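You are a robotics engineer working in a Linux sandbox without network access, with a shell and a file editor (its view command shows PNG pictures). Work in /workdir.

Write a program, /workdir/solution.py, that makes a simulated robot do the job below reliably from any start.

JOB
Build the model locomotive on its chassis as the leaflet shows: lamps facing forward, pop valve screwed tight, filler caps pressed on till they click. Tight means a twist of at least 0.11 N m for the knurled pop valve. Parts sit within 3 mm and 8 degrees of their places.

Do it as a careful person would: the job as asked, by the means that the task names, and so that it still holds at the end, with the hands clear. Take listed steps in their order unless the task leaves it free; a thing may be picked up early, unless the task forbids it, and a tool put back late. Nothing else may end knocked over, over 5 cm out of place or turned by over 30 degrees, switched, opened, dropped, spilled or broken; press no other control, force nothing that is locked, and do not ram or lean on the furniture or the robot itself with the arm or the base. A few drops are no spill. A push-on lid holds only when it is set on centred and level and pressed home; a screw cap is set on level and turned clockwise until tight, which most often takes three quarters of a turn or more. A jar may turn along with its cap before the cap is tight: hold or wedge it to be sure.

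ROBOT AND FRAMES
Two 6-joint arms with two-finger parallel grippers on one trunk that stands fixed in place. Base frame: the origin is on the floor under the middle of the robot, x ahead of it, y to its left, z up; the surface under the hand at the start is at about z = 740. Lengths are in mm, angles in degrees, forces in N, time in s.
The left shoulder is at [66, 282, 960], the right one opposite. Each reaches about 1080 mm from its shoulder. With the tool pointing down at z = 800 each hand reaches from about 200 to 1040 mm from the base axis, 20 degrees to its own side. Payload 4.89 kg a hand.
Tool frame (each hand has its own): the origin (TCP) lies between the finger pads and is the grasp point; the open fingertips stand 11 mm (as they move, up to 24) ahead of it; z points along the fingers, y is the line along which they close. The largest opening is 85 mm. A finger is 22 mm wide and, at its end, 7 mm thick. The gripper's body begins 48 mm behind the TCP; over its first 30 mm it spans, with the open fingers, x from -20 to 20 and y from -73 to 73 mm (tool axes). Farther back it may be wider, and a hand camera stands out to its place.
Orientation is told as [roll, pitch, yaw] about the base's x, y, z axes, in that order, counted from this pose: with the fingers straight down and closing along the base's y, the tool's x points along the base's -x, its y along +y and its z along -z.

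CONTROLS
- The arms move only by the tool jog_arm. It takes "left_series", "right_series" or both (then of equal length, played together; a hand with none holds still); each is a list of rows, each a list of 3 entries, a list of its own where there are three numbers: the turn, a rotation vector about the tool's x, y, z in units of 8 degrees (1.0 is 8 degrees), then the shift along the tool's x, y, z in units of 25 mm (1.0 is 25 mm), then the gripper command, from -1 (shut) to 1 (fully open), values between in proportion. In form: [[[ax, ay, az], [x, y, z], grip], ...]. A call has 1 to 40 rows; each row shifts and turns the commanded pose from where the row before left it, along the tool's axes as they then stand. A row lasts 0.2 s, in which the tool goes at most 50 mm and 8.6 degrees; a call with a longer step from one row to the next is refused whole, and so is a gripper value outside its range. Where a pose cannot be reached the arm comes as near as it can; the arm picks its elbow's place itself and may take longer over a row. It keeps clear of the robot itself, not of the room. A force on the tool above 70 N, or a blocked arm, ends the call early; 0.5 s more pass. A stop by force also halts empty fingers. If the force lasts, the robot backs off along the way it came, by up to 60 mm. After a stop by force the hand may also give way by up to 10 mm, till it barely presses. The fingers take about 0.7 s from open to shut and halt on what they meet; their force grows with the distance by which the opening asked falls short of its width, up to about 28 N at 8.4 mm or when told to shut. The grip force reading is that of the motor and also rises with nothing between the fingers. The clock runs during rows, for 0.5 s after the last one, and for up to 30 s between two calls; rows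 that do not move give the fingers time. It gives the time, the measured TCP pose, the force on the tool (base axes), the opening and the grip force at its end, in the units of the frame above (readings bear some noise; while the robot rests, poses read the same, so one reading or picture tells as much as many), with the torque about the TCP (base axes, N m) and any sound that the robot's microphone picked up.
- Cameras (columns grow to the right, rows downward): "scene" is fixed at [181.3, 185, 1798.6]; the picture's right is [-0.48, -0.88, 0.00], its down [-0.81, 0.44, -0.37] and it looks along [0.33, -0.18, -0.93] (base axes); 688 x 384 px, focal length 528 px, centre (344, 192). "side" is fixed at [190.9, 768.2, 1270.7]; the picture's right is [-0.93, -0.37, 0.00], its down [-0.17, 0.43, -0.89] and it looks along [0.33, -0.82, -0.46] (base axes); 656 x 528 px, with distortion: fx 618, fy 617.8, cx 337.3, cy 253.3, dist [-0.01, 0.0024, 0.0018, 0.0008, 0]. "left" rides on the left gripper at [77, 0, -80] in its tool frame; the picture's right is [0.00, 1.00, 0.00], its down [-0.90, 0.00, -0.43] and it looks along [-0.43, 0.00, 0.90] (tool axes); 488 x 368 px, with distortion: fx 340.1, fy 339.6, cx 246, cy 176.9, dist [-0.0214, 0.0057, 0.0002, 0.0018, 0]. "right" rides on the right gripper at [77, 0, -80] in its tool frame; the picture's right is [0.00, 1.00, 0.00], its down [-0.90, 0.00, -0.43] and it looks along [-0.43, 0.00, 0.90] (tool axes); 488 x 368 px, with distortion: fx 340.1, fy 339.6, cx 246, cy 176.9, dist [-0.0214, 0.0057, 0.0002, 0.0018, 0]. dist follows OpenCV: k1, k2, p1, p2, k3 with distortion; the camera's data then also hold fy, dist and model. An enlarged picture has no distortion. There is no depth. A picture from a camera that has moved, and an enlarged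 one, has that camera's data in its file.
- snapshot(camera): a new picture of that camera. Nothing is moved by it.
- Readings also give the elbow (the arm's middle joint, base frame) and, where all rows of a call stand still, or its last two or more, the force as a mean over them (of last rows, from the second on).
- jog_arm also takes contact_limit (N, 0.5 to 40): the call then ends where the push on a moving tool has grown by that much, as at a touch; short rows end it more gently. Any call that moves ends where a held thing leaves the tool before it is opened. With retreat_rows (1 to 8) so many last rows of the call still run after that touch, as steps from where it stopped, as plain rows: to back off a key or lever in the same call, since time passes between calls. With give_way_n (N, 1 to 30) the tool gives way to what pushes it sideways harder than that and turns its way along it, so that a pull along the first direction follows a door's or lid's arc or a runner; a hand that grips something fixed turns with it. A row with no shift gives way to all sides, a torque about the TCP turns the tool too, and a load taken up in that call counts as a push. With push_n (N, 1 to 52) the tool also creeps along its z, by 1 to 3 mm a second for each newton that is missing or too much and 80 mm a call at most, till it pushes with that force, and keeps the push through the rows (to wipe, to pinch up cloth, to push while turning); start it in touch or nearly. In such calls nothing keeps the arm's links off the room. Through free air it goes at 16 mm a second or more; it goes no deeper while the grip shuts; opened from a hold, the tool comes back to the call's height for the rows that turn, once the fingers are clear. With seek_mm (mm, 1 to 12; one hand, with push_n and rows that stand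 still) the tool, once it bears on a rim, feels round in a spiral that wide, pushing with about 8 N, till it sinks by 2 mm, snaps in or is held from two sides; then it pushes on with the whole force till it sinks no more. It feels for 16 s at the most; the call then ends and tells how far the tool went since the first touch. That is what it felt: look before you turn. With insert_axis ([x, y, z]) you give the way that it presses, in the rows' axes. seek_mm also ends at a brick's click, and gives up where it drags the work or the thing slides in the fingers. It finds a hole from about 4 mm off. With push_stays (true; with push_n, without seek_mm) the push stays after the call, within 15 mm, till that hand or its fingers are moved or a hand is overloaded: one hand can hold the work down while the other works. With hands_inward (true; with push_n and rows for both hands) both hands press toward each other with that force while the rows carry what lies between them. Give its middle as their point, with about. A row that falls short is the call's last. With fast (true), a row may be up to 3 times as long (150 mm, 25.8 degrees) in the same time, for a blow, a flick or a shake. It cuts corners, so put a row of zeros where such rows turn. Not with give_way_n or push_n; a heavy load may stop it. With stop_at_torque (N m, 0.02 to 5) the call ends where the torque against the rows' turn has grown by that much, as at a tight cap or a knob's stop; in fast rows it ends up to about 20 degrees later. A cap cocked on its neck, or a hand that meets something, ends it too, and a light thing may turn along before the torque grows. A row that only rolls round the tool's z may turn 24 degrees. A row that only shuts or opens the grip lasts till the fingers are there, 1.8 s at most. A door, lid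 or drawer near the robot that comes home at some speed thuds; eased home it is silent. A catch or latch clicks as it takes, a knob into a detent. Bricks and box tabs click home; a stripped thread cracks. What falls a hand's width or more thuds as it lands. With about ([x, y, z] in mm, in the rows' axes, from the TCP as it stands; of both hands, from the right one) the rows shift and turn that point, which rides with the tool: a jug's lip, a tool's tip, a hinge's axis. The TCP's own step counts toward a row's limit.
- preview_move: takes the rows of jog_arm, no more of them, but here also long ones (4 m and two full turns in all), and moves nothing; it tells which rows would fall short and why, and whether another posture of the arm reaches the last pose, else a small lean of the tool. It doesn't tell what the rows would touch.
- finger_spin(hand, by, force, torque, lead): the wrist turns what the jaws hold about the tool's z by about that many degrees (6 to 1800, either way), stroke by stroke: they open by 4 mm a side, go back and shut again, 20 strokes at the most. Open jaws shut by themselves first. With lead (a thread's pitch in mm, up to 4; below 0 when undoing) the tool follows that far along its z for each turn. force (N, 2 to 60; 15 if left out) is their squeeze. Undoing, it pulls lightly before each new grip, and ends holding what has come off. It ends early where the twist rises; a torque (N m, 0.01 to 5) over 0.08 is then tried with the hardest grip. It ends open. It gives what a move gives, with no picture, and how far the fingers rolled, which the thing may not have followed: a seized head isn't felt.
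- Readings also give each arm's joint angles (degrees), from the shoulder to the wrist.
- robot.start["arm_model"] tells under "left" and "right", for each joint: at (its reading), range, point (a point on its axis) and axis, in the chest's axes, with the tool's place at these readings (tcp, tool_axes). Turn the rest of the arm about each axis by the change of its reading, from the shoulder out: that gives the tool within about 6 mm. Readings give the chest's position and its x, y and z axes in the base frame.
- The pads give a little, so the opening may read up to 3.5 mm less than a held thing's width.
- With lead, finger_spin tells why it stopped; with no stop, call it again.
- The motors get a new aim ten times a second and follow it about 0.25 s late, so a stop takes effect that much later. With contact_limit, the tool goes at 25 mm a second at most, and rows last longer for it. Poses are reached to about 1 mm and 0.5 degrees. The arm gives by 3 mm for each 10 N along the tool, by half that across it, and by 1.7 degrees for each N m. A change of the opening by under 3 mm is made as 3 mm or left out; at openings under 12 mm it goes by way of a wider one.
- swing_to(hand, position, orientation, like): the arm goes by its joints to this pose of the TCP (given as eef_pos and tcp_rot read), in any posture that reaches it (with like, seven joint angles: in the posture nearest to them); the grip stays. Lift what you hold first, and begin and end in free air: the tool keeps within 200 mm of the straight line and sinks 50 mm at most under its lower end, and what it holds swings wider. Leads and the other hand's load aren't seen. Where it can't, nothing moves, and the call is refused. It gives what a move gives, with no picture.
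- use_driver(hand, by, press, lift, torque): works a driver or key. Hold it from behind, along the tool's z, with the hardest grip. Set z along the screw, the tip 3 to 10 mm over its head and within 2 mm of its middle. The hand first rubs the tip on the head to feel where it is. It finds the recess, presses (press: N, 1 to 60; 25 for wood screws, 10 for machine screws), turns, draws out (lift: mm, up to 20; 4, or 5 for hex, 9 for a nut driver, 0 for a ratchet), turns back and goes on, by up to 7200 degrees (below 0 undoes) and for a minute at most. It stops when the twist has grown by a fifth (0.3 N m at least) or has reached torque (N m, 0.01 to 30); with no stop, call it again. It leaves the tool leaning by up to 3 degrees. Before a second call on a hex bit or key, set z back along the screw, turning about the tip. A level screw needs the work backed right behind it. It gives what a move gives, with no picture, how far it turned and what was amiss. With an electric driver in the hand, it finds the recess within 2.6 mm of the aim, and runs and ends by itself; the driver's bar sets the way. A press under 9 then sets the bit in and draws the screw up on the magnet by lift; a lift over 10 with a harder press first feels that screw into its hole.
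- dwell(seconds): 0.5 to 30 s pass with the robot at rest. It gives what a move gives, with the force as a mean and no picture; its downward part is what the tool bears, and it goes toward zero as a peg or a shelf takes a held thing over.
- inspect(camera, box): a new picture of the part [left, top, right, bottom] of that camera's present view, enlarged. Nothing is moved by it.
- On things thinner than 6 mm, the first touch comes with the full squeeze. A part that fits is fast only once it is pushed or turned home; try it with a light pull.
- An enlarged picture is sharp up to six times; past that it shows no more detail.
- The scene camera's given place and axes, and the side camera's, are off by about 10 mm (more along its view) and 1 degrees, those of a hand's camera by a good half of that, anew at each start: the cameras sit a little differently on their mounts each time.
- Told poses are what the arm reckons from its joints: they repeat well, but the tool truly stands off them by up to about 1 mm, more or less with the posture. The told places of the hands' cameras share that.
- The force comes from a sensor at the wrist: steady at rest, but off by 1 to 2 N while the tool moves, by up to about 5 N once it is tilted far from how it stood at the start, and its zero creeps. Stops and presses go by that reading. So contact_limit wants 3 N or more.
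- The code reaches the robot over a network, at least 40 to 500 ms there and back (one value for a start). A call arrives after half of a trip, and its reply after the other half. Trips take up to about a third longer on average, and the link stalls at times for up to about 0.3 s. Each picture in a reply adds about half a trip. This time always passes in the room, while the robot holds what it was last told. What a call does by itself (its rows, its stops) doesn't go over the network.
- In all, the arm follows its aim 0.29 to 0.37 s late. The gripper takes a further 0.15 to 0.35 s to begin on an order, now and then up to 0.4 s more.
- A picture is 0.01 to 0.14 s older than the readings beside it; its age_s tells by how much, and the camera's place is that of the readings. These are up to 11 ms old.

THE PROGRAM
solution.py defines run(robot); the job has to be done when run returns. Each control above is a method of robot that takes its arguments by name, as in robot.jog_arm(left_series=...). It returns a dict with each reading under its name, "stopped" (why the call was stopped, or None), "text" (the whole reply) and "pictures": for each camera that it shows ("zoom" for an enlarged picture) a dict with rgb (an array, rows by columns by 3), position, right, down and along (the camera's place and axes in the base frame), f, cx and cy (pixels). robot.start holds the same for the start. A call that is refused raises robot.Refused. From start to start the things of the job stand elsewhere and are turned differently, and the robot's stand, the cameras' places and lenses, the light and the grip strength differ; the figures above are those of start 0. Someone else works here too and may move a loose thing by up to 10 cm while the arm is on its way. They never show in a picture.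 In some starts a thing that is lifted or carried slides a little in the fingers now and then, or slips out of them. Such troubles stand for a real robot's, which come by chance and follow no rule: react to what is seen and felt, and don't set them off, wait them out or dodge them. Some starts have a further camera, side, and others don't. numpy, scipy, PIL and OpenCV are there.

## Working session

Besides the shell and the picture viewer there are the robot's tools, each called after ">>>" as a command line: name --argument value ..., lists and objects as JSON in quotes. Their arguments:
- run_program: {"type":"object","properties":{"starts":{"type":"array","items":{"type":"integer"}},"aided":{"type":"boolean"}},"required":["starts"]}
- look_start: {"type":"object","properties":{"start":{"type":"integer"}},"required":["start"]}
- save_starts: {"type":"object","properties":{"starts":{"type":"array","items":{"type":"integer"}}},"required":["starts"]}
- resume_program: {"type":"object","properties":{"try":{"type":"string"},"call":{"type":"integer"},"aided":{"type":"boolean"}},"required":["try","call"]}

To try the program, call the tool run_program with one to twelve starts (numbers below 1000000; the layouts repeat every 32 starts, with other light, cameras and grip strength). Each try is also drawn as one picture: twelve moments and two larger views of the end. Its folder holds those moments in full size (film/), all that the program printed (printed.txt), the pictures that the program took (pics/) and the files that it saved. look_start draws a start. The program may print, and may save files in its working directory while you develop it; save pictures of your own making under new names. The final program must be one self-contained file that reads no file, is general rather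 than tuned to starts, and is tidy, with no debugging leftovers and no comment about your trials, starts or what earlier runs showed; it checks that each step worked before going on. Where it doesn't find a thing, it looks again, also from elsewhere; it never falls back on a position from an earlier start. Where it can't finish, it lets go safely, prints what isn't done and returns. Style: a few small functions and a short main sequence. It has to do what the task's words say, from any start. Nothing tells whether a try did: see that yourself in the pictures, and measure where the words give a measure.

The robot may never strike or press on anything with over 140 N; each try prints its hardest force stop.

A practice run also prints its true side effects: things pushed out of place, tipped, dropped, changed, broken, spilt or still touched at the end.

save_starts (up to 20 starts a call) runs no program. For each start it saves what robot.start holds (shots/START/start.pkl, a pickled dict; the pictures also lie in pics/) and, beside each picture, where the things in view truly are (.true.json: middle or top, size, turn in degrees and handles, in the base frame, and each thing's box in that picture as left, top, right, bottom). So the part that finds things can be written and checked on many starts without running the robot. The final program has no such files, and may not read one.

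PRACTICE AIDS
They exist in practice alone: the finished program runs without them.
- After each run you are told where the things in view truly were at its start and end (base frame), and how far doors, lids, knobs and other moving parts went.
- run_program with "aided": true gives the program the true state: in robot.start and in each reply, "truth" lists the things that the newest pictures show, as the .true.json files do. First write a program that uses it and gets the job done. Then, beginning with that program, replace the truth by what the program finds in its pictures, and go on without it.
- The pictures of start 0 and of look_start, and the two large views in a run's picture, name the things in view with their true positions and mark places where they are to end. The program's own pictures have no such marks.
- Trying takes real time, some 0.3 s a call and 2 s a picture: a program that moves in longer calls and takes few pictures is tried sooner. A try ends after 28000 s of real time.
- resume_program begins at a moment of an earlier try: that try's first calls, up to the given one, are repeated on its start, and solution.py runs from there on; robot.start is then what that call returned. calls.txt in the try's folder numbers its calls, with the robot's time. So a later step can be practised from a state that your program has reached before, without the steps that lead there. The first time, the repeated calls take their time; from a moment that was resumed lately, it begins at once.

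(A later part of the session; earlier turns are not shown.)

```bash
cd /workdir; cat src/90_building.py; cat scene.py; cat ed.py; cat build.py
```

```text
# ---------------------------------------------------------------- building

TIGHT = 0.15                # N m, safely over the 0.11 that the pop valve needs
PECKS = sorted(1.4 * grid(range(-2, 4), (-1, 0, 1), [0]), key=lambda spot: np.hypot(spot[0] / 2 - 0.2, spot[1]))[1:13]


def find_seat(bench, hand, step):
    """The step's place as the hand's camera sees it from here; the chassis may have crept."""
    chassis, others = bench.chassis, bench.things(bench.chassis)
    view = hand.view(apply(bench.seat(step), grid(*[(-55, 55)] * 2, (-30, 10))))
    T = fit_edges(CHASSIS, chassis.pose, [view], others, prior=leeway([1.5, 1.5, 0.01], [0.01, 0.01, 0.4]))
    support, count = edge_support(CHASSIS, T, [view], others)
    LOG("  chassis", view.index, support, count, (apply(T, step.place[:3, 3]) - bench.seat(step)[:3, 3]), P6(inverse(bench.frame) @ T))
    if support > 0.4 and count > 25:
        bench.move_chassis(T)
    return bench.seat(step)


def look_at_chassis(bench):
    """Measures anew where the chassis stands."""
    hand, chassis, views = hand_for(bench, bench.chassis.centre), bench.chassis, []
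    for _ in range(2):
        views.append(next_view(bench, hand, chassis, views, (280, 340), (12, 30)))
    others, reaches = bench.things(chassis), (8, 6, 4, 2.5, 1.5, 1, 0.6, 0.4)
    prior = leeway([10, 10, 0.01], [0.01, 0.01, 3])
    fits = [fit_edges(CHASSIS, chassis.pose, views, others, reaches[first:], prior) for first in (0, 2, 4)]
    supports = [edge_support(CHASSIS, T, views, others)[0] for T in fits]
    LOG("  chassis anew", views[0].index, np.round(supports, 2), P6(inverse(chassis.pose) @ fits[np.argmax(supports)]), P6(inverse(bench.frame) @ fits[np.argmax(supports)]))
    if max(supports) < 0.35:
        raise Setback("the chassis is not where it was")
    bench.move_chassis(fits[np.argmax(supports)])
    bench.jostled = False


def insert(bench, plan, step):
    """Sets the held part on its place, feeling for it if need be, until it has sunk on to its pegs as far as it will."""
    hand, kind, way = plan.hand, step.kind, plan.way
    twin, part = inverse(bench.seat(step)) @ plan.end, hand.load[0]
    hand.tried.append(plan.end @ plan.grip)

    def height():
        return (part.pose - end)[:3, 3] @ way - kind.proud

    def sink(offset):
        hand.slide(hand.holding_at(shifted(end, offset + (kind.depth + 4) * way)), 5.0, contact_limit=5)
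        hand.slide(hand.holding_at(shifted(end, offset - 3 * way)), 2.0, contact_limit=4)
        LOG("    touch", P6(inverse(end) @ part.pose), "F", hand.force, "op", hand.opening)
        if height() > kind.depth + 5:
            raise Setback(f"something is in the way of the {kind.name}")
        before = np.inf
        while 1.0 < height() < before - 1.5:
            before = height()
            hand.push(-way, 8, rows=8)
            LOG("    push", P6(inverse(end) @ part.pose), "F", hand.force)

    for _ in range(2):
        carry_over(bench, hand, bench.seat(step) @ twin, way, kind.depth)
        bench.begun, bench.jostled = step, bench.jostled or way[2] < 0.5
        end = find_seat(bench, hand, step) @ twin
        sink(O)
        for spot in PECKS if kind is BUFFER else ():        # rubbing would twist a buffer out of the fingers
            if height() > kind.depth - 4:
                LOG("    peck", spot)
                hand.slide(shifted(hand.pose, 3 * way))
                sink(bench.seat(step)[:3, :3] @ spot)
        if height() > 1.8:
            bench.jostled = True
            hand.push(-way, 12, seek_mm=4)
            LOG("    seek", P6(inverse(end) @ part.pose), "F", hand.force)
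        if height() <= np.clip(kind.depth - kind.proud - 2.5, 1.8, 5):
            return hand.tried.clear()
        hand.slide(shifted(hand.pose, (kind.depth + 4) * way), 4.0)
    raise Setback(f"the {kind.name} would not go on")


def put_on(bench, step, part):
    """Puts the part on its place, or else makes it easier to get at."""
    kind, goal = step.kind, bench.seat(step)
    plan = best_plan(bench, part, grips_for(kind), goal @ kind.twins, goal[:3, 2])
    cost = plan.cost if plan else np.inf
    if cost > AWKWARD + bench.moves and rearrange(bench, part, cost):
        return
    if not plan:
        return clear_round(bench, part)
    take(bench, plan, part)
    for hand in bench.hands:
        hand.clicked = False
    insert(bench, plan, step)
    part.pose = advanced(bench.seat(step) @ inverse(goal) @ plan.end, kind.proud)
    let_go(bench, plan.hand, plan.way)


def screw_tight(bench, valve):
    """Turns the valve clockwise until it has twice refused to go further."""
    valve.pose = pose(valve.pose[:3, 3], bench.chassis.pose[:3, :3])
    grips = grips_from(VALVE, VALVE.pinches[:1])
    plan = best_plan(bench, valve, grips[np.abs(grips.tools[:, :2, 2:]).max((1, 2)) < 0.01], valve.pose @ VALVE.twins)
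    if not plan:
        raise Setback("the pop valve cannot be gripped for turning")
    hand, refusals = plan.hand, 0
    grasp(bench, plan, valve)
    top = hand.pose[2, 3]
    for _ in range(8):
        reply = hand.note(bench.robot.finger_spin(hand=hand.side, by=720, torque=TIGHT, lead=1.5))
        refusals = refusals + 1 if "rose to the torque" in reply["text"] else 0
        LOG("  sunk", top - hand.pose[2, 3], hand.force)
        if refusals == 2:
            break
    valve.pose = shifted(valve.pose, (hand.pose[2, 3] - top) * Z)
    let_go(bench, hand)
    return refusals == 2


def press_home(bench, cap, seat):
    """Presses a cap down with the shut fingertips; tells whether it has clicked, or is felt to be fully down."""
    hand, reach = hand_for(bench, cap.centre), cap.shape.hull[:, 2].max() + tip_reach(0)
    over = cap.pose[:3, 3] + (reach + 10) * Z
    tool = max((pose(over, turn(Z, yaw) @ DOWN) for yaw in range(0, 360, 15)),
               key=lambda T: min(hand_room(hand.side, advanced(T, 10), 0, bench.things(cap)), 8)
               - np.linalg.norm(turn_vector(T @ inverse(hand.pose))) / 100)
    ready_fingers(bench, hand, 0)
    travel(bench, hand, advanced(tool, -8))
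    hand.slide(advanced(tool, 4), 3.0)
    hand.slide(advanced(tool, 14), 2.0, contact_limit=4)
    LOG("  touched", hand.pose[2, 3] - tip_reach(0) - 13 - bench.frame[2, 3], hand.force)
    for force in (34, 45):
        hand.push(-Z, force, rows=10)
        clicked = any(each.clicked for each in bench.hands)
        LOG("  pressed", clicked, hand.pose[2, 3] - tip_reach(0) - 13 - bench.frame[2, 3], hand.force)
        if clicked:
            break
    home = clicked or hand.pose[2, 3] - reach < seat[2, 3] - 0.3
    hand.slide(advanced(tool, -25))
    cap.pose = shifted(cap.pose, home * (seat - cap.pose)[2, 3] * Z)
    return home


def in_place(bench, step, part, proud=0.0):
    """Whether the part, as last seen, has sunk on to its pegs, or stands no more than so much too high on them."""
    kind, offsets = step.kind, inverse(bench.seat(step) @ step.kind.twins) @ part.pose
    shift = apply(inverse(bench.seat(step)), part.centre) - kind.centre
    angle = (angle_between(offsets[0][:3, 2], Z) if len(offsets) == ROUND
             else min(np.linalg.norm(turn_vector(offset)) for offset in offsets))
    LOG(*["  in place?", kind.name, shift, angle] * int(np.linalg.norm(shift) < 20))
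    return np.linalg.norm(shift[:2]) < 3.5 and -3.5 < shift[2] < 2.3 + proud and angle < 7.5


def part_on_seat(bench, step):
    """The part that is seen to sit on the step's place, or None."""
    supposed = Thing(step.kind, advanced(bench.seat(step), step.kind.proud))
    near = [part for part in bench.loose
            if part.shape is step.kind and np.linalg.norm(part.centre - supposed.centre) < 15]
    part = near[0] if near else supposed
    if not examine(bench, part, search=False) or not in_place(bench, step, part, step.kind.proud):
        return None
    bench.loose += [part] * (not near)
    return part


def attempt(bench, step):
    """Takes a step of the leaflet one stage on, and enters it as built once it has been seen to be right."""
    kind = step.kind
    if bench.jostled:
        look_at_chassis(bench)
    part = bench.begun is step and part_on_seat(bench, step) or find_part(bench, kind, bench.seat(step)[:3, 3])
    if not in_place(bench, step, part, kind.proud):
        return put_on(bench, step, part)
    if kind.proud and not (screw_tight(bench, part) if kind is VALVE else press_home(bench, part, bench.seat(step))):
        raise Setback(f"the {kind.name} is not fast yet")
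    if not kind.proud or examine(bench, part, search=False) and in_place(bench, step, part):
        bench.loose.remove(part)
        bench.built[step] = part
    return None


def safely(bench, action, *arguments):
    """Runs an action; after a setback it leaves the hands empty and clear."""
    try:
        action(bench, *arguments)
    except (Setback, ValueError, bench.robot.Refused) as setback:
        print(f"Setback: {setback}.")
        LOG("SETBACK", setback, traceback.format_exc() if isinstance(setback, ValueError) else "")
        bench.jostled = True
        recover(bench)


def fetch_out(bench, part):
    if not (examine(bench, part) and (not rearrange(bench, part) or examine(bench, part))):
        bench.lose(part)


def lay_out(bench):
    """Finds all the parts, and moves those into the open that the growing model would shut in."""
    for _ in range(3):
        if any(map(bench.missing, LARGEST_FIRST)):
            safely(bench, survey)
    bench.fixed += [Thing(STAND, part.pose) for part in bench.loose if part.shape is FRONT and part.pose[2, 2] > 0.95]
    for _ in range(3):
        shut_in = [part for part in bench.loose if will_be_shut_in(bench, part)]
        for part in shut_in:
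            safely(bench, fetch_out, part)
        while bench.lost:
            safely(bench, look_around, bench.lost.pop())
        if not shut_in:
            break


def carry_out(bench, step):
    """Does one step, starting afresh after each setback."""
    bench.moves = 0
    for hand in bench.hands:
        hand.tried.clear()
    for count in range(20):
        LOG("=====", step.kind.name)
        if count in (8, 14):
            bench.duds.clear()
            safely(bench, survey)
        safely(bench, attempt, step)
        if step in bench.built:
            return
    raise DeadEnd(f"the {step.kind.name} could not be put on")


def check_model(bench):
    """Looks the model over from all round, and strikes off the steps whose part may have shifted since."""
    hand, views = hand_for(bench, bench.chassis.centre), []
    whole = Thing(Shape(box(MOTLEY, (-125, 140), (-55, 55), (-25, 110))), bench.chassis.pose)
    for face in (at(1, 0, 1), at(0, -1, 1), at(-1, 0, 1), at(0, 1, 3)):
        aim(bench, hand, whole, [], (330, 400), (15, 30, 45), bench.frame[:3, :3] @ face)
        views += hand.quarters()
    for step, part in list(bench.built.items()):
        others = bench.things(part)
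        T = fit_edges(part.shape, part.pose, views, others, prior=leeway(3, 4))
        support, count = edge_support(part.shape, T, views, others)
        LOG("  check", step.kind.name, support, count, P6(inverse(part.pose) @ T))
        if count > 30 and (support < 0.35 or np.linalg.norm(apply(T, part.shape.centre) - part.centre) > 3):
            bench.loose.append(bench.built.pop(step))


def build(bench):
    """Carries out the steps that are still to do, in the leaflet's order."""
    for step in bench.steps:
        if step not in bench.built:
            carry_out(bench, step)


def run(robot):
    bench = Bench(robot)
    try:
        get_bearings(bench)
        lay_out(bench)
        build(bench)
        check_model(bench)
        build(bench)
    except Exception as trouble:
        print(f"Stopped: {trouble}.")
        LOG("STOPPED", traceback.format_exc())
    try:
        recover(bench)
        for hand in bench.hands:
            park(bench, hand)
    except (Setback, robot.Refused) as setback:
        print(f"The arms stay where they are: {setback}.")
    undone = [step.kind.name for step in bench.steps if step not in bench.built]
    print("Not done: " + ", ".join(undone) + "." if undone else "The locomotive is built.")
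"""rebuilds bench + evidence from saved views"""
import glob
exec(open('truth.py').read()); exec(open('mock.py').read())
_D={}
def saved(run):
    if run not in _D:
        _D.clear(); _D[run]=pickle.load(open(sorted(glob.glob('/workdir/runs/'+run+'*'))[0]+'/views.pkl','rb'))
    return _D[run]
def view_at(run,i):
    d=dict(saved(run)[i])
    if 'jpg' in d: d['rgb']=cv2.imdecode(d['jpg'],1)
    v=View(d,d['camera'],[Thing(finger_shape(round(d['opening'])),d['tool'])]); v.d=d; v.index=i; return v
def bench_at(run,i):
    d=saved(run)[i]; b=Bench(Mock(0)); b.settle(d['frame']); b.leaflet.shape=LEAFLET; b.chassis.pose=d.get('chassis',d['frame']); th=[Thing(KN[n],T) for n,T in d['known']]; n=d.get('nloose',len(th))
    b.loose=th[:n]; b.built=dict(zip(b.steps,th[n:])); return b
def target(b,v,kind=None):
    c=[t for t in (*b.loose,*b.built.values()) if kind in (None,t.shape)]
    return min(c,key=lambda t:np.linalg.norm(v.project(t.centre)-v.size/2))
def sub(p,*pairs):
    p='/workdir/src/'+p; s=open(p).read()
    for a,b in zip(pairs[::2],pairs[1::2]):
        assert s.count(a)==1,(p,a,s.count(a)); s=s.replace(a,b)
    open(p,'w').write(s)
"""python3 build.py [extra dev files...] : joins src/*.py into solution.py; with extras it is a dev build that logs"""
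import sys,glob,re
def core(): return "\n\n".join(open(f).read() for f in sorted(glob.glob('/workdir/src/*.py')))
if __name__=='__main__':
    s=core()
    if len(sys.argv)>1:
        s+="\n\n"+open('/workdir/devhooks.py').read()+"".join("\n\n"+open(f).read() for f in sys.argv[1:] if f!='dev')
    else:
        s=re.sub(r'^ *LOG\(.*\n','',s,flags=re.M)
        assert 'LOG' not in s
    compile(s,'solution.py','exec')
    open('/workdir/solution.py','w').write(s); print(len(s.splitlines()),'lines')
```

```bash
cd /workdir; cat src/25_kit.py src/30_vision.py; cat t57.py; cat devhooks.py
```

```text
@dataclass
class Badge:
    """The round mark that tells one side of a part from those that look much like it."""
    facing: np.ndarray
    inside: np.ndarray      # points within the mark
    beside: np.ndarray      # points next to it
    weights: np.ndarray     # bring the difference of their tones to about 1
    mixups: list            # motions that put those other sides in its place


class Kind(Shape):
    """A kind of part. It goes on along its own -z by `depth`, and looks the same `turns` times round that axis.

    The last `proud` millimetres take pressing or screwing."""

    def __init__(self, name, pieces, turns, depth, pinches, proud=0.0, badge=None):
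        super().__init__(pieces)
        self.name, self.depth, self.pinches, self.proud, self.badge = name, depth, pinches, proud, badge
        self.twins = np.array([pose(O, turn(Z, 360 * k / turns)) for k in range(turns)])
        points = grid(*[spaced(middle - half, middle + half, half / 14) for middle, half in zip(self.centre, self.half)])
        inside = self.distance(points) < 0
        self.balance, self.weight = points[inside].mean(0), inside.mean() * np.prod(2 * self.half) * 2.5e-5
        self.rests = self.resting_poses()

    def resting_poses(self):
        """The ways that the part can lie on level ground, with its centre over the origin."""
        def heights(ups):
            return ((self.balance - self.hull) @ ups.T).max(0)

        ups, found = -ConvexHull(self.hull).equations[:, :3], []
        if len(self.twins) == ROUND:
            ups = np.c_[np.hypot(ups[:, 0], ups[:, 1]), 0 * ups[:, 1], ups[:, 2]]
        for up in ups[np.argsort(heights(ups))]:
            if all(angle_between(self.twins[:, :3, :3] @ up, rest[2, :3]).min() > 25 for rest in found):
                R = aligning(up, Z)
                if heights(unit(Z + 0.2 * spokes(Z, 12)) @ R).min() > heights(up) - 0.06:
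                    found.append(pose(-(R @ self.centre) * [1, 1, 0] - (self.hull @ up).min() * Z, R))
        return np.array(found)


def pinch(axis, *spans, frame=pose()):
    """A way to grip: the axis that the fingers close along and the spans of the faces that they meet, in some frame."""
    return axis, spans, frame


def across(radius, low, high):
    return pinch(Y, (0, 0), (-radius, radius), (low, high))


def endwise(radius, low, high):
    return pinch(Z, (-radius, radius), (-radius, radius), (low, high))


ROUND = 24
CHASSIS = Shape(chassis_pieces())
STAND = Shape([piece for y in (-36, 36) for piece in stub(WOOD, at(0, y), -2, 7, 2.4)])       # holds the cab front up
TANK = Kind("side tank", tank_pieces(), 2, 8,
            [pinch(Y, (-36, 36), (-11.8, 11.8), (0, 29.8)), pinch(Z, (8, 47), (-11.8, 11.8), (0, 29.8)),
             pinch(X, (-4.5, 4.5), (0, 0), (30, 35))],
            badge=Badge(Z, 36 * Z + 3.4 * spokes(Z, 12), grid((-15, -11, 11, 15), (-6, 0, 6), [29.8]), at(2, 0, -2),
                        [pose(29.8 * Z, turn(X, 180))]))
CAP = Kind("filler cap", cap_pieces(), ROUND, 6, [across(8, 0, 10.5), endwise(4, 0, 13)], proud=2.0)
BOILER = Kind("boiler", boiler_pieces(), 1, 8,
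              [pinch(X, (-31, 28.9), (0, 0), (59, 67)), pinch(Z, (-16, 6), (0, 0), (0, 57.9)),
               *[pinch(Y, (-50, 50), (-23.9, 23.9), (0, 0), frame=pose(34 * Z, turn(X, roll)))
                 for roll in range(-60, 61, 20)]])
SMOKEBOX = Kind("smokebox", smokebox_pieces(), 1, 8,
                [pinch(Y, (-19.8, 19.8), (-27, 27), (34, 34)), pinch(X, (-19.8, 19.8), (-18, 18), (16, 54))],
                badge=Badge(X, at(19.8, 0, 34) + 6 * spokes(X, 12), at(19.8, 0, 34) + 15 * spokes(X, 12), at(-1, -1, -1),
                            [pose(O, turn(Z, 180))]))
CHIMNEY = Kind("chimney", chimney_pieces(), ROUND, 12, [across(8.8, 5, 36), across(11.5, 40, 42), endwise(7, 0, 46)])
DOME = Kind("dome", dome_pieces(), ROUND, 13, [across(14, 0, 17), endwise(2, 0, 31)])
VALVE = Kind("pop valve", valve_pieces(), ROUND, 9, [across(9.9, 0, 10.7), across(7.1, 26.3, 27.8), endwise(5, 0, 27.8)],
             proud=4.5)
DOOR = Kind("smokebox door", door_pieces(), ROUND, 20,
            [across(6.5, 8.6, 18.7), across(23.9, 0, 4.1), across(9.5, -19, 0), endwise(4.5, -20, 18.7)])
GAS = Kind("gas tank", gas_pieces(), ROUND, 8, [across(11, 0, 36), endwise(2.5, 0, 45)])
BUNKER = Kind("coal bunker", cab_pieces(10.7, 35, 7.2), 1, 8,
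              [pinch(X, (3.4, 11), (-45, 45), (84, 89.8)), pinch(X, (-10.7, 10.7), (-48, 48), (0, 35)),
               pinch(Z, (-10.7, 5.8), (-36, 36), (0, 35)), pinch(Y, (7.2, 7.2), (-2.5, 2.5), (90, 96))])
FRONT = Kind("cab front", cab_pieces(7.8, 9, 0), 2, 8,
             [pinch(X, (-3.8, 3.8), (-45, 45), (84, 89.8)), pinch(X, (-1.4, 1.4), (-48, 48), (12, 52)),
              pinch(Z, (1.4, 7.8), (-36, 36), (0, 9)), across(2.5, 90, 96)])
ROOF = Kind("cab roof", roof_pieces(), 2, 7,
            [pinch(X, (-10.8, 10.8), (-14.8, 14.8), (3.6, 16)), pinch(Y, (-10.8, 10.8), (-14.8, 14.8), (3.6, 16)),
             pinch(X, (-33.8, 33.8), (-50, 50), (0, 3.6))])
BUFFER = Kind("buffer", buffer_pieces(), ROUND, 17,
              [across(6.9, 0, 14), across(10.9, 14, 16.6), across(3.9, -16, 0), endwise(2, -17.1, 16.6)])
LAMP = Kind("lamp", lamp_pieces(), 1, 9,
            [pinch(Y, (-7.9, 7.9), (-7.9, 7.9), (0, 19.9)), pinch(X, (-7.9, 10), (-4.5, 4.5), (6, 16)), endwise(3, 0, 24),
             *[pinch(Y, (0, 0), (-3.8, 3.8), (19.9, 24), frame=pose(O, turn(Z, yaw))) for yaw in range(0, 180, 15)]],
            badge=Badge(X, at(10.1, 0, 11) + 2.5 * spokes(X, 12), grid([7.9], (-6, 6), (2, 3, 4, 17, 18)), at(5, 0, -5),
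                        [pose(O, turn(Z, yaw)) for yaw in (90, 180, 270)]))


@dataclass(eq=False)
class Step:
    """A part and its place in the locomotive's frame."""
    kind: Kind
    place: np.ndarray


def leaflet_steps():
    places = [(TANK, 0, 39, 0.6), (TANK, 0, -39, 0.6), (CAP, 0, 39, 30.6), (CAP, 0, -39, 30.6), (BOILER, 5, 0, 0.6),
              (SMOKEBOX, 81, 0, 0.6), (CHIMNEY, 81, 0, 62.4), (DOME, 27, 0, 59.7), (VALVE, -22, 0, 59.7),
              (DOOR, 101, 0, 34.3), (GAS, -83, 0, 0.6), (BUNKER, -111, 0, 0.6), (FRONT, -60, 0, 0.6),
              (ROOF, -82, 0, 90.6), (BUFFER, 122, 32, -13.8), (BUFFER, 122, -32, -13.8),
              (LAMP, 111, 41, 0.6), (LAMP, 111, -41, 0.6)]
    return [Step(kind, pose(position, turn(Y, 90 * (kind in (DOOR, BUFFER))))) for kind, *position in places]
# ---------------------------------------------------------------- seeing

class View:
    """A picture without distortion, with its camera's pose and the things that ride on that camera."""

    def __init__(self, picture, camera, riders=()):
        self.rgb, self.f = picture["rgb"], picture["f"]
        self.middle = np.array([picture["cx"], picture["cy"]])
        self.size = np.array(self.rgb.shape[1::-1])
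        self.camera, self.riders = camera, list(riders)
        self.tones = cv2.GaussianBlur(np.log(self.rgb.astype(np.float32) + 25), (0, 0), 0.8)

    @property
    def eye(self):
        return self.camera[:3, 3]

    def project(self, points):
        local = (points - self.eye) @ self.camera[:3, :3]
        return self.middle + self.f * local[..., :2] / np.maximum(local[..., 2:], 1.0)

    def rays(self, pixels):
        return unit(np.c_[(pixels - self.middle) / self.f, np.ones(len(pixels))]) @ self.camera[:3, :3].T

    def scale(self, points):
        """Pixels to the millimetre."""
        return self.f / np.maximum((points - self.eye) @ self.camera[:3, 2], 1.0)

    def shows(self, points, margin=3):
        pixels = self.project(points)
        return np.all((pixels > margin) & (pixels < self.size - 1 - margin), axis=-1)


def hidden(eye, points, things, slack=0.6):
    """Which points lie behind one of the things."""
    result = np.zeros(len(points), bool)
    rays, lengths = unit(points - eye), np.linalg.norm(points - eye, axis=1)
    for thing in things:
        result |= thing.hits(eye, rays)[0] < lengths - slack
    return result


def visible_edges(shape, T, view, others):
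    edges = shape.outline(apply(inverse(T), view.eye))
    edges = edges[view.shows(apply(T, edges[:, :3]))]
    edges = edges[::len(edges) // 700 + 1]
    return edges[~hidden(view.eye, apply(T, edges[:, :3]), [*view.riders, Thing(shape, T), *others])]


def trace_edges(view, T, edges, reach):
    """Looks across each edge for a step in the picture about `reach` mm off at most.

    Returns the pixels of the steps, the normals, the steps' trustworthiness and their distance in pixels."""
    points = apply(T, edges[:, :3])
    pixels = view.project(points)
    along = unit(view.project(points + 0.1 * edges[:, 3:] @ T[:3, :3].T) - pixels)
    normals = along[:, ::-1] * [-1, 1]
    spread = max(1.2, reach * np.median(view.scale(points)))
    ways = np.arange(-int(2 * spread) - 3, int(2 * spread) + 4)
    profile = 0
    for aside in (-1.5, 0, 1.5):
        where = (pixels[:, None] + ways[:, None] * normals[:, None] + aside * along[:, None]).astype(np.float32)
        profile += cv2.remap(view.tones, where[..., 0], where[..., 1], cv2.INTER_LINEAR,
                             borderMode=cv2.BORDER_REPLICATE) / 3
    slope = np.linalg.norm(profile[:, 2:] - profile[:, :-2], axis=2)
    before, here, after = slope[:, :-2], slope[:, 1:-1], slope[:, 2:]
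    merit = (here >= before) * (here >= after) * here / (here + 0.25) * np.exp(-0.5 * (ways[2:-2] / spread) ** 2)
    best = np.arange(len(edges)), merit.argmax(1)
    a, b, c = before[best], here[best], after[best]
    offsets = ways[2:-2][best[1]] + np.clip(0.5 * (a - c) / np.minimum(a - 2 * b + c, -1e-6), -1, 1)
    trust = np.clip((b - 0.04) / 0.15, 0, 1) * (merit[best] > 0)
    return pixels + offsets[:, None] * normals, normals, trust, offsets, spread


def leeway(shifts, turns, axes=np.eye(3)):
    """Weights that allow a pose to stray by so many millimetres along the axes and degrees about them."""
    weights = np.kron(np.eye(2), axes.T) / np.r_[shifts * np.ones(3), turns * np.ones(3)][:, None]
    return weights.T @ weights


def fit_edges(shape, start, views, others=(), reaches=(2.0, 1.2, 0.7, 0.4, 0.3), prior=leeway(10, 10)):
    """Moves a pose, as far as the prior allows, until the shape's edges lie on those in the pictures."""
    T = start
    for reach in reaches:
        traced = []
        for view in views:
            edges = visible_edges(shape, T, view, others)
            if len(edges) > 5:
                traced.append((view, edges[:, :3], *trace_edges(view, T, edges, reach)))
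        for _ in range(4):
            centre = apply(T, shape.centre)
            normal, pull = prior, prior @ np.r_[apply(start, shape.centre) - centre, turn_vector(start @ inverse(T))]
            for view, points, steps, normals, trust, _, spread in traced:
                points = apply(T, points)
                pixels = view.project(points)
                misses = np.sum((steps - pixels) * normals, 1)
                slant = -np.sum(normals * (pixels - view.middle), 1) / view.f
                gain = np.c_[normals, slant] @ view.camera[:3, :3].T * view.scale(points)[:, None]
                jacobian = np.c_[gain, np.radians(np.cross(points - centre, gain))]
                variance = max(len(points), 40) * (0.12 + (0.08 * view.scale(centre)) ** 2)
                weighted = jacobian.T * trust ** 2 / (1 + (2 * misses / spread) ** 2) / variance
                normal, pull = normal + weighted @ jacobian, pull + weighted @ misses
            T = nudged(T, np.linalg.solve(normal, pull), centre)
    return T


def edge_support(shape, T, views, others=()):
    """The share of the shape's visible edges that the pictures bear out, and how many those are."""
    hits = [np.zeros(0)]
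    for view in views:
        edges = visible_edges(shape, T, view, others)
        if len(edges) > 5:
            _, _, trust, offsets, spread = trace_edges(view, T, edges, 0.25)
            hits.append(np.sqrt(trust) * np.exp(-0.5 * (offsets / spread) ** 2))
    hits = np.concatenate(hits)
    return hits.sum() / max(len(hits), 20), len(hits)


def even_support(shape, T, view, others):
    """The share of the edges that one picture bears out, with few edges across counting as much as many along."""
    edges = visible_edges(shape, T, view, others)
    edges = edges[np.abs(np.sum(unit(edges[:, :3] - apply(inverse(T), view.eye)) * edges[:, 3:], 1)) < 0.9]
    if len(edges) < 6:
        return 0.0
    _, normals, trust, offsets, spread = trace_edges(view, T, edges, 0.25)
    weights = 1 / (np.sum(np.abs(normals @ normals.T) > 0.9, 1) + 8)
    return weights @ (np.sqrt(trust) * np.exp(-0.5 * (offsets / spread) ** 2)) / max(weights.sum(), 0.9)
import glob,re,numpy as np
for f in sorted(glob.glob('runs/0[23]*/log.txt')):
    rows=[]
    for l in open(f):
        m=re.search(r'#(\d+)\]\s+survey (\S+) ([a-z ]+) (-?[\d.]+) (-?[\d.]+) \[(.*)\]',l)
        if m: rows.append((int(m[1]),float(m[2]),m[3],float(m[4]),float(m[5]),np.array(m[6].split(),float)))
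    seen=set()
    for c,n,k,s,mt,p in rows:
        if n==0 and 0.2<s<=0.5 and mt>0.3 and (k,tuple(p[:2]//20)) not in seen:
            seen.add((k,tuple(p[:2]//20)))
            conf=[r for r in rows if r[2]==k and r[3]>0.5 and np.linalg.norm(r[5][:2]-p[:2])<20]
            print(f[5:-8],c,k,s,mt,p[:3],'confirmed' if conf else '-')
import builtins, time, pickle, os, traceback
_LOG = None; _T0 = time.time(); _NOW = [0.0, 0]; SAVED = []
np.set_printoptions(precision=2, suppress=True, linewidth=200)
def LOG(*a):
    global _LOG
    if not a: return
    if _LOG is None: _LOG = open(os.environ.get("DEVLOG", "log.txt"), "w")
    a = [round(float(x), 2) if isinstance(x, (float, np.floating)) else x for x in a]
    builtins.print("[%4.0f %4.0f #%d]" % (time.time() - _T0, _NOW[0], _NOW[1]), *a, file=_LOG, flush=True)
def P6(T): return np.r_[T[:3, 3], turn_vector(T)].round(2)
class Spy:
    """passes calls on, counts them and logs stops and sounds"""
    def __init__(s, robot): s._r = robot; s.start = robot.start; s.Refused = robot.Refused; s.last = robot.start
    def __getattr__(s, name):
        f = getattr(s._r, name)
        def call(**k):
            r = f(**k); _NOW[1] += 1; s.last = r
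            if 'time_s' in r: _NOW[0] = r['time_s']
            extra = {n: v for n, v in r.items() if not n.startswith(('left', 'right', 'chest')) and n not in ('text', 'pictures', 'time_s', 'truth', 'stops so far') and v}
            if extra or name == 'finger_spin' or 'seek_mm' in k or 'out of reach' in r['text'] or 'fall short' in r['text']:
                LOG('   <', name, {n: v for n, v in k.items() if 'series' not in n}, extra, '|', ' / '.join(l for l in r['text'].splitlines() if not l.startswith(('left_', 'right_', 'chest', 'time_s', 'left joints', 'right joints')))[:330])
            return r
        return call
_view = Hand.view_of
def _saved_view(self, *a):
    v = _view(self, *a); v.index = len(SAVED); v.call = _NOW[1]
    SAVED.append(dict(call=_NOW[1], side=self.side, jpg=cv2.imencode('.png', v.rgb, [cv2.IMWRITE_PNG_COMPRESSION, 1])[1], f=v.f, cx=v.middle[0], cy=v.middle[1], camera=v.camera, tool=self.pose, opening=self.opening,
                      truth=self.robot.last.get('truth'), known=[(getattr(t.shape, 'name', ''), t.pose.copy()) for t in (BENCH[0].loose + list(BENCH[0].built.values()))], nloose=len(BENCH[0].loose),
                      frame=BENCH[0].frame.copy(), chassis=BENCH[0].chassis.pose.copy(), cast=self.cast, held=self.load and self.load[0].shape.name, by=traceback.extract_stack()[-4:-1][::-1].__repr__().count('overlook') and 'overlook' or [f.name for f in traceback.extract_stack()[-5:-1]]))
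    return v
Hand.view_of = _saved_view
BENCH = []
_init = Bench.__init__
def _binit(self, robot): _init(self, robot); BENCH[:] = [self]
Bench.__init__ = _binit
def dump(): pickle.dump(SAVED, open('views.pkl', 'wb'))
def overlay(view, things, scale=1, others=()):
    im = cv2.resize(view.rgb, None, fx=scale, fy=scale, interpolation=cv2.INTER_CUBIC)
    for t in things:
        e = visible_edges(t.shape, t.pose, view, [o for o in others if o is not t])
        for u in view.project(apply(t.pose, e[:, :3])): cv2.circle(im, tuple(np.round((u + .5) * scale - .5).astype(int)), 0 if scale < 2 else 1, (0, 255, 255), -1)
    return im
_run = run
def run(robot):
    try: _run(Spy(robot))
    except Exception: LOG(traceback.format_exc())
    dump()
```

```bash
cd /workdir; cat src/35_colours.py src/70_looking.py; ls runs | tail -30; nproc
```

```text
# ---------------------------------------------------------------- finding parts by their colours
# A shade is (brightness, red over green, green over blue) in logarithms, counted from the mat's.

PALETTE = [(MAT, (0, 0, 0), (0.11, 0.014, 0.016)), (MAT, (-0.35, 0, 0), (0.25, 0.02, 0.025)),
           (WOOD, (-0.05, 0.085, 0.1), (0.16, 0.025, 0.03)), (WOOD, (-0.5, 0.08, 0.11), (0.3, 0.04, 0.05)),
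           (GREEN, (-0.55, -0.37, 0.15), (0.28, 0.11, 0.06)), (GREEN, (-0.1, -0.25, 0.02), (0.25, 0.07, 0.05)),
           (GREEN, (-0.9, -0.15, 0.1), (0.3, 0.08, 0.08)), (RED, (-0.3, 0.6, -0.06), (0.32, 0.16, 0.06)),
           (BRASS, (-0.3, 0.15, 0.52), (0.35, 0.07, 0.11)), (BRASS, (0.4, 0.05, 0.3), (0.2, 0.05, 0.13)),
           (COPPER, (-0.4, 0.38, 0.26), (0.4, 0.06, 0.06)), (WHITE, (0.38, -0.05, -0.07), (0.16, 0.02, 0.025)),
           (WHITE, (0, -0.035, -0.04), (0.25, 0.02, 0.025)), (BLACK, (-0.5, -0.08, -0.135), (0.25, 0.02, 0.025)),
           (BLACK, (-1.05, -0.05, -0.08), (0.3, 0.03, 0.04)), (SLATE, (-0.25, -0.1, -0.16), (0.3, 0.022, 0.028)),
           (STEEL, (-0.1, -0.07, -0.12), (0.5, 0.03, 0.04)), (STEEL, (-0.25, 0, 0), (0.35, 0.035, 0.045))]
USUAL_SHADE = np.array([next(mean for c, mean, _ in PALETTE if c == colour) for colour in range(MOTLEY)] + [O])
SURE = 2.5                  # the most that one pixel can speak for or against a part


def shades_of(view):
    """The picture's shades at every second pixel."""
    return cv2.blur(view.tones, (3, 3))[::2, ::2] @ np.array([[1 / 3, 1, 0], [1 / 3, -1, 1], [1 / 3, 0, -1]], np.float32)


def likelihoods(shades):
    like = np.full((MOTLEY + 1, *shades.shape[:-1]), -99, np.float32)
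    for colour, mean, spread in PALETTE:
        far = ((shades - np.float32(mean)) ** 2) @ np.float32(spread) ** -2
        like[colour] = np.maximum(like[colour], -3.5 * np.log1p(far / 4) - 0.3 * np.log(spread).sum())
    like[MOTLEY] = like.max(0)
    return like


class Evidence:
    """What a picture shows beyond the things that are known."""

    def __init__(self, view, things, cast=None):
        shades = shades_of(view)
        self.view, self.rows, self.columns = view, *shades.shape[:2]
        pixels = 2 * grid(range(self.rows), range(self.columns))[:, ::-1]
        self.rays = view.rays(pixels)
        self.depths, self.expected = np.full(len(pixels), 1e4), np.full(len(pixels), MOTLEY)
        for thing in (*view.riders, *things):
            self.paint(thing)
        shades = shades.reshape(-1, 3)
        misses = (shades - USUAL_SHADE[self.expected])[np.isin(self.expected, (MAT, WOOD))]
        if cast is not None:
            misses = misses[np.linalg.norm((misses - cast)[:, 1:], axis=1) < 0.05]
        self.cast = np.median(misses, 0) if len(misses) > 1000 or cast is None else cast
        self.like = likelihoods(shades - np.float32(self.cast))
        self.add()

    def covered_by(self, thing):
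        depths, colours = thing.hits(self.view.eye, self.rays)
        pixels = np.flatnonzero(depths < self.depths + 2)
        return pixels, depths[pixels], colours[pixels]

    def paint(self, thing):
        depths, colours = thing.hits(self.view.eye, self.rays)
        nearer = depths < self.depths
        self.depths[nearer], self.expected[nearer] = depths[nearer], colours[nearer]

    def add(self, *things):
        for thing in things:
            self.paint(thing)
        self.to_beat = np.maximum(self.like[self.expected, np.arange(len(self.rays))], self.like[MOTLEY] - SURE)

    def gains(self, colours, pixels):
        return np.maximum(self.like[colours, pixels] - self.to_beat[pixels], -SURE)


def exact_gain(thing, evidence):
    """How much better the pictures are explained with the thing than without it, over what area and in how many."""
    gain, area, seen = 0.0, 0.0, 0.5
    for e in evidence:
        if e.view.shows(thing.centre, -thing.shape.radius * e.view.scale(thing.centre)):
            pixels, _, colours = e.covered_by(thing)
            size = (2 / e.view.scale(thing.centre)) ** 2
            gain, area = gain + size * e.gains(colours, pixels).sum(), area + size * len(pixels)
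            seen += e.view.shows(apply(thing.pose, thing.shape.hull)).mean()
    return gain, area, seen


@lru_cache(maxsize=None)
def probes(kind):
    """Points and colours on the part, directions all round it, and the area that each point shows to each."""
    colours = kind.skin[:, 6].astype(int)
    chances = np.bincount(colours)[colours] ** -0.5
    chances = np.minimum(chances * 200 / chances.sum(), 1)
    picks = np.flatnonzero(np.diff(np.cumsum(np.r_[0, chances]) // 1))
    skin, heights, angles = kind.skin[picks], spaced(-1, 1, 0.01), np.arange(200) * 2.4
    sides = np.c_[np.sqrt(1 - heights ** 2)[:, None] * np.c_[np.cos(angles), np.sin(angles)], heights]
    seen = [~hidden(kind.centre + 400 * side, skin[:, :3], [Thing(kind, pose())]) for side in sides]
    areas = np.maximum(sides @ skin[:, 3:6].T, 0) * seen / chances[picks]
    return skin[:, :3].astype(np.float32), colours[picks], sides, areas.astype(np.float32)


def quick_gains(kind, places, evidence):
    """The same gain, roughly, for a stack of poses."""
    skin, colours, sides, areas = probes(kind)
    centres = places[:, :3, :3] @ kind.centre + places[:, :3, 3]
    total, seen = np.zeros(len(places)), np.full(len(places), 0.5)
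    for e in evidence:
        near = e.view.shows(centres, -kind.radius * e.view.scale(centres)[:, None])
        if near.any():
            local = (inverse(e.view.camera) @ places[near])[:, :3].astype(np.float32)
            points = local[:, :, :3] @ skin.T + local[:, :, 3:]
            u, v = (((e.view.middle[k] + e.view.f * points[:, k] / points[:, 2]) / 2 + 0.5).astype(int) for k in (0, 1))
            inside = (u >= 0) & (u < e.columns) & (v >= 0) & (v < e.rows)
            pixels = (v * e.columns + u) * inside
            shown = areas[(np.einsum("ni,nij->nj", e.view.eye - centres[near], places[near, :3, :3]) @ sides.T).argmax(1)]
            in_front = np.sum(points ** 2, 1) < (e.depths[pixels] + 3) ** 2
            total[near] += np.sum(shown * inside * in_front * e.gains(colours, pixels), 1)
            seen[near] += inside.mean(1)
    return total / seen


def first_guesses(kind, colour, evidence, rng, count):
    """Resting poses at the places where the pictures show the colour unexplained."""
    spots, rays = [], []
    for e in evidence:
        marked = ((e.gains(colour, slice(None)) > 1) & (e.expected != MOTLEY)).astype(np.uint8)
        pixels = np.flatnonzero(cv2.erode(marked.reshape(e.rows, e.columns), np.ones((3, 3))))
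        spots.append(e.view.eye + e.depths[pixels, None] * e.rays[pixels])
        rays.append(e.rays[pixels])
    spots, rays = np.vstack(spots), np.vstack(rays)
    if not len(spots):
        return np.zeros((0, 4, 4))
    _, cells, crowds = np.unique((spots[:, :2] // 30) @ [1, 1000], return_inverse=True, return_counts=True)
    picks = rng.choice(len(spots), count, p=crowds[cells] ** -0.5 / np.sum(crowds ** 0.5))
    rests = kind.rests[rng.integers(len(kind.rests), size=count)]
    heights = rests[:, 2, :3] @ kind.centre + rests[:, 2, 3]
    feet = spots[picks] + rays[picks] * (heights / np.minimum(rays[picks, 2], -0.3))[:, None] - heights[:, None] * Z
    return poses(feet, Rotation.from_rotvec(np.outer(rng.uniform(0, 2 * np.pi, count), Z)).as_matrix()) @ rests


def distinct(kind, places, gains, count, apart):
    """The best of the poses that differ from one another, not all at one spot."""
    marks = ((places @ pose(kind.centre) @ kind.twins.mean(0))[:, :3] / [1.5, 1.5, 1.5, kind.radius]).reshape(-1, 12)
    merits, kept = gains - gains.min() * (gains.max() <= 0) + 1e-6, []
    while merits.max() > 0 and len(kept) < count:
        kept.append(merits.argmax())
        offsets = marks - marks[kept[-1]]
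        merits[np.linalg.norm(offsets[:, 3::4], axis=1) < 1] *= 0.9
        merits[np.linalg.norm(offsets, axis=1) < apart] = 0
    return places[kept]


def climb(kind, places, evidence, floor, rng, spreads):
    """Improves each of the poses by trying others round it."""
    corners = kind.hull[::len(kind.hull) // 40 + 1]
    for spread in spreads:
        steps = rng.normal(size=(len(places), 40, 6)) * spread * [1, 1, 0.4, 0.6, 0.6, 1.3]
        steps[:, 0] = 0
        steps = (steps * (rng.random(steps.shape) < 0.6)).reshape(-1, 6)
        tried = np.repeat(places, 40, axis=0) @ pose(kind.centre)
        tried = poses(tried[:, :3, 3] + kind.radius * steps[:, :3],
                      Rotation.from_rotvec(steps[:, 3:]).as_matrix() @ tried[:, :3, :3]) @ pose(-kind.centre)
        points = corners @ tried[:, :3, :3].transpose(0, 2, 1) + tried[:, None, :3, 3]
        tried[:, 2, 3] += np.maximum((floor(points) - points[..., 2]).max(1) - 1.5, 0)
        gains = quick_gains(kind, tried, evidence).reshape(-1, 40)
        places = tried.reshape(-1, 40, 4, 4)[np.arange(len(places)), gains.argmax(1)]
    return places, gains.max(1)


def refined(kind, places, evidence, floor, rng, count):
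    """The few poses, starting from these, that explain the pictures best."""
    places = distinct(kind, places, quick_gains(kind, places, evidence), 20, 0.5)
    places = distinct(kind, *climb(kind, places, evidence, floor, rng, (0.22, 0.17, 0.13, 0.1)), 2 * count + 1, 0.4)
    return distinct(kind, *climb(kind, places, evidence, floor, rng, np.geomspace(0.1, 0.015, 9)), count, 0.3)


def spot_chassis(view, height):
    """Where the picture shows a plain deck with a red beam at about this height, and how clearly (up to 1)."""
    shades, rng = shades_of(view), np.random.default_rng(0)
    deck, beam = grid(spaced(-128, 106, 18), spaced(-56, 56, 18)), grid((108, 116), spaced(-54, 54, 12))
    rim = np.vstack([grid(spaced(-124, 122, 20), (-61, 61)), grid((-132, 130), spaced(-54, 54, 12))])

    def placed(guesses):
        return poses(np.c_[guesses[:, :2], np.full(len(guesses), height)],
                     Rotation.from_rotvec(np.outer(guesses[:, 2], Z)).as_matrix())

    def clarity(guesses):
        T, found = placed(guesses), []
        for points in (deck, beam, rim):
            pixels = view.project(np.einsum("nij,kj->nki", T[:, :3, :2], points) + T[:, None, :3, 3])
            u, v = np.moveaxis(np.clip(pixels / 2 + 0.5, 0, np.array(shades.shape[1::-1]) - 1).astype(int), -1, 0)
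            found.append(shades[v, u])
        deck_off, beam_off, rim_off = (part - np.median(found[0], 1, keepdims=True) for part in found)
        plain, outside = (1 / (1 + np.sum((off / [0.25, 0.05, 0.05]) ** 2, -1) ** 2) for off in (deck_off, rim_off))
        red, beyond = (np.clip((off[..., 1] - np.abs(off[..., 2])) / 0.35, 0, 1) for off in (beam_off, rim_off))
        return plain.mean(1) * red.mean(1) * (1 - 0.7 * (outside + beyond).mean(1))

    redness = shades[..., 1] - shades[..., 2]
    rays = view.rays(2 * np.argwhere(redness > np.median(redness) + 0.25)[:, ::-1])
    rays = rays[rays[:, 2] < -0.2]
    if not len(rays):
        return pose(), 0.0
    rays, yaws = rays[rng.integers(len(rays), size=12000)], rng.uniform(0, 2 * np.pi, 12000)
    beams = view.eye + rays * ((height - view.eye[2]) / rays[:, 2:])
    guesses = np.c_[beams[:, :2] - 112 * np.c_[np.cos(yaws), np.sin(yaws)], yaws]
    for spread in (10, 6, 4, 2, 1, 0):
        guesses = np.repeat(guesses[np.argsort(-clarity(guesses))[:40]], 30, axis=0)
        guesses += spread * rng.normal(size=guesses.shape) * [1, 1, 0.008]
    return placed(guesses)[0], clarity(guesses[:1])[0]
# ---------------------------------------------------------------- looking

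PATCH = Shape(box(MAT, (-60, 60), (-50, 50), (0, 2)))
STATIONS = [(90, -150), (70, 90), (350, 110), (370, -140)]       # on the hand's half of the table
DECK_HEIGHT = 740 - TABLE_TOP


def viewpoints(hand, target, distances, leans):
    """Tool poses that aim the camera at the target, the directions that it is seen from, and the effort of each."""
    heading, lean, spin, distance = grid(range(0, 360, 30), leans, range(0, 360, 40), distances).T
    axes = Rotation.from_euler("ZYZ", np.c_[heading, 180 - lean, spin], degrees=True).as_matrix()
    tools = poses(target - distance[:, None] * axes[:, :, 2], axes) @ inverse(hand.mount)
    joints, margins = joints_for(hand.side, tools)
    tilts = angle_between(tools[:, :3, 2], -Z)
    effort = np.abs(joints - hand.joints).max(1) / 120 + (tilts / 60) ** 2 + (distance - min(distances)) / 150
    usable = (margins > 3) & (tilts < 65)
    return tools[usable], -axes[usable, :, 2], effort[usable]


def aim(bench, hand, thing, views, distances, leans, face=None):
    """Goes to where the thing is in plain sight: from another side than in the earlier views, or facing a side of it."""
    tools, sides, cost = viewpoints(hand, thing.centre, distances, leans)
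    points = apply(thing.pose, thing.shape.cloud[::len(thing.shape.cloud) // 40])
    others, things = bench.things(thing), bench.things()
    for side in np.unique(sides.round(3), axis=0):
        cost[sides @ side > 0.999] += 4 * hidden(thing.centre + distances[0] * side, points, others, 3.0).mean()
    for view in views:
        cost += 3 * np.clip(1 - angle_between(sides, view.eye - thing.centre) / 55, 0, 1)
    if face is not None:
        cost += angle_between(sides, face) / 15
    for tool in islice((tool for tool in tools[np.argsort(cost)] if hand_room(hand.side, tool, OPEN, things) >= 12), 12):
        route = find_route(bench, hand, tool)
        if route:
            return follow(hand, route)
    raise Setback("no place to look from")


def next_view(bench, hand, thing, views, distances=(175, 220, 280), leans=(12, 30, 48), face=None):
    aim(bench, hand, thing, views, distances, leans, face)
    return hand.view(apply(thing.pose, thing.shape.hull))


def overlook(bench, hand, spot, earlier=(), face=None):
    """Pictures of the surroundings of a spot on the table."""
    aim(bench, hand, Thing(PATCH, pose(spot)), earlier, (380, 440, 520), (8, 22, 36), face)
    return hand.quarters()


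def call_up(bench, hand):
    """Gives the hand the room to itself and opens its fingers, which would block its camera's view."""
    make_way_for(bench, hand)
    if hand.asked < OPEN:
        ready_fingers(bench, hand, OPEN)
    return hand


def hand_for(bench, spot):
    """The hand that looks after this part of the table; near the middle, the one that is already at work."""
    x = apply(inverse(bench.frame), spot)[0]
    return call_up(bench, max(bench.hands, key=lambda hand: MIRROR[hand.side][1] * x - 280 * is_parked(hand)))


def chassis_in(view, guess):
    """The chassis's pose in a picture, and how well the picture bears it out."""
    fits = [fit_edges(CHASSIS, T, [view], reaches=(6, 6, 4, 2.5, 1.5, 1, 0.6, 0.5), prior=leeway(20, 5))
            for T in (guess, spot_chassis(view, guess[2, 3])[0]) if angle_between(T[:3, 0], guess[:3, 0]) < 20]
    return max(((T, edge_support(CHASSIS, T, [view])[0]) for T in fits), key=lambda fit: fit[1])


def calibrate(bench, hand):
    """Finds how the hand's camera sits on its mount by looking at the chassis from several sides.

    Returns the chassis's pose as this hand sees it."""
    views, traced, guess = [], [], bench.chassis.pose
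    for distances, leans in 2 * [((300,), (12,)), ((230,), (42,)), ((300,), (42,)), ((190,), (12, 30)),
                                 ((230,), (42,)), ((360,), (30,))]:
        aim(bench, hand, Thing(CHASSIS, guess), views, distances, leans)
        views.append(hand.view(apply(guess, CHASSIS.hull * 1.1)))
        T, support = chassis_in(views[-1], guess)
        LOG("  chassis", support, P6(inverse(guess) @ T))
        if support > 0.4:
            edges = visible_edges(CHASSIS, T, views[-1], [])
            guess = guess if traced else pose(T[:3, 3], aligning(T[:3, 2], Z) @ T[:3, :3])
            traced.append((views[-1], edges[:, :3], *trace_edges(views[-1], T, edges, 0.5)[:3]))
        if len(traced) == 6:
            break
    if len(traced) < 4:
        raise Setback("the chassis is not where it seemed to be")

    def chassis_at(x):
        return nudged(guess, np.r_[x[6:9], 0, 0, x[9]], guess[:3, 3])

    def misses(x):
        found = []
        for view, points, steps, normals, trust in traced:
            undone = view.camera @ inverse(nudged(pose(), x[:6], O)) @ inverse(view.camera)
            pixels = view.middle + (view.project(apply(undone @ chassis_at(x), points)) - view.middle) * (1 + x[10] / 100)
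            found.append(trust * np.sum((pixels - steps) * normals, 1))
        return np.concatenate(found)

    x = least_squares(misses, least_squares(misses, np.zeros(11), loss="soft_l1").x, loss="cauchy", f_scale=0.5).x
    hand.lens_error, hand.zoom_error = hand.lens_error @ nudged(pose(), x[:6], O), hand.zoom_error * (1 + x[10] / 100)
    hand.cast = Evidence(traced[0][0], bench.things()).cast
    LOG("calibration", hand.side, x.round(2), np.median(np.abs(misses(x))), P6(chassis_at(x)))
    return chassis_at(x)


def get_bearings(bench):
    """Finds the chassis, and the table with it, and tunes both hands to agree on where it is."""
    pictures, (right, left) = bench.robot.start["pictures"], bench.hands
    for _ in range(3):
        found = [spot_chassis(View(picture, told_pose(picture)), DECK_HEIGHT) for picture in pictures.values()]
        facing_robot = [(T, clarity) for T, clarity in found if T[:2, 1] @ T[:2, 3] > 0 and clarity > 0.5]
        LOG("spotted", [(P6(T), round(c, 2)) for T, c in found])
        try:
            if facing_robot:
                bench.settle(max(facing_robot, key=lambda fit: fit[1])[0])
                bench.settle(calibrate(bench, call_up(bench, right)))
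                left.bias = left.bias + (bench.frame - calibrate(bench, call_up(bench, left)))[:3, 3]
                return
        except Setback as setback:
            print(f"Looking again: {setback}.")
        for hand in bench.hands:
            park(bench, hand)
        pictures = {name: bench.robot.snapshot(camera=name)["pictures"][name] for name in pictures}
    raise DeadEnd("the chassis was not found")
030_start72
030_start76
031_start77
031_start78
031_start79
031_start96
031_start97
031_start99
032_start100
032_start101
032_start102
032_start103
032_start104
032_start98
033_start16
033_start17
033_start18
033_start19
033_start20
034_start105
034_start17
034_start48
034_start49
034_start52
034_start81
035_start17
035_start65
035_start71
035_start80
035_start99
2
```

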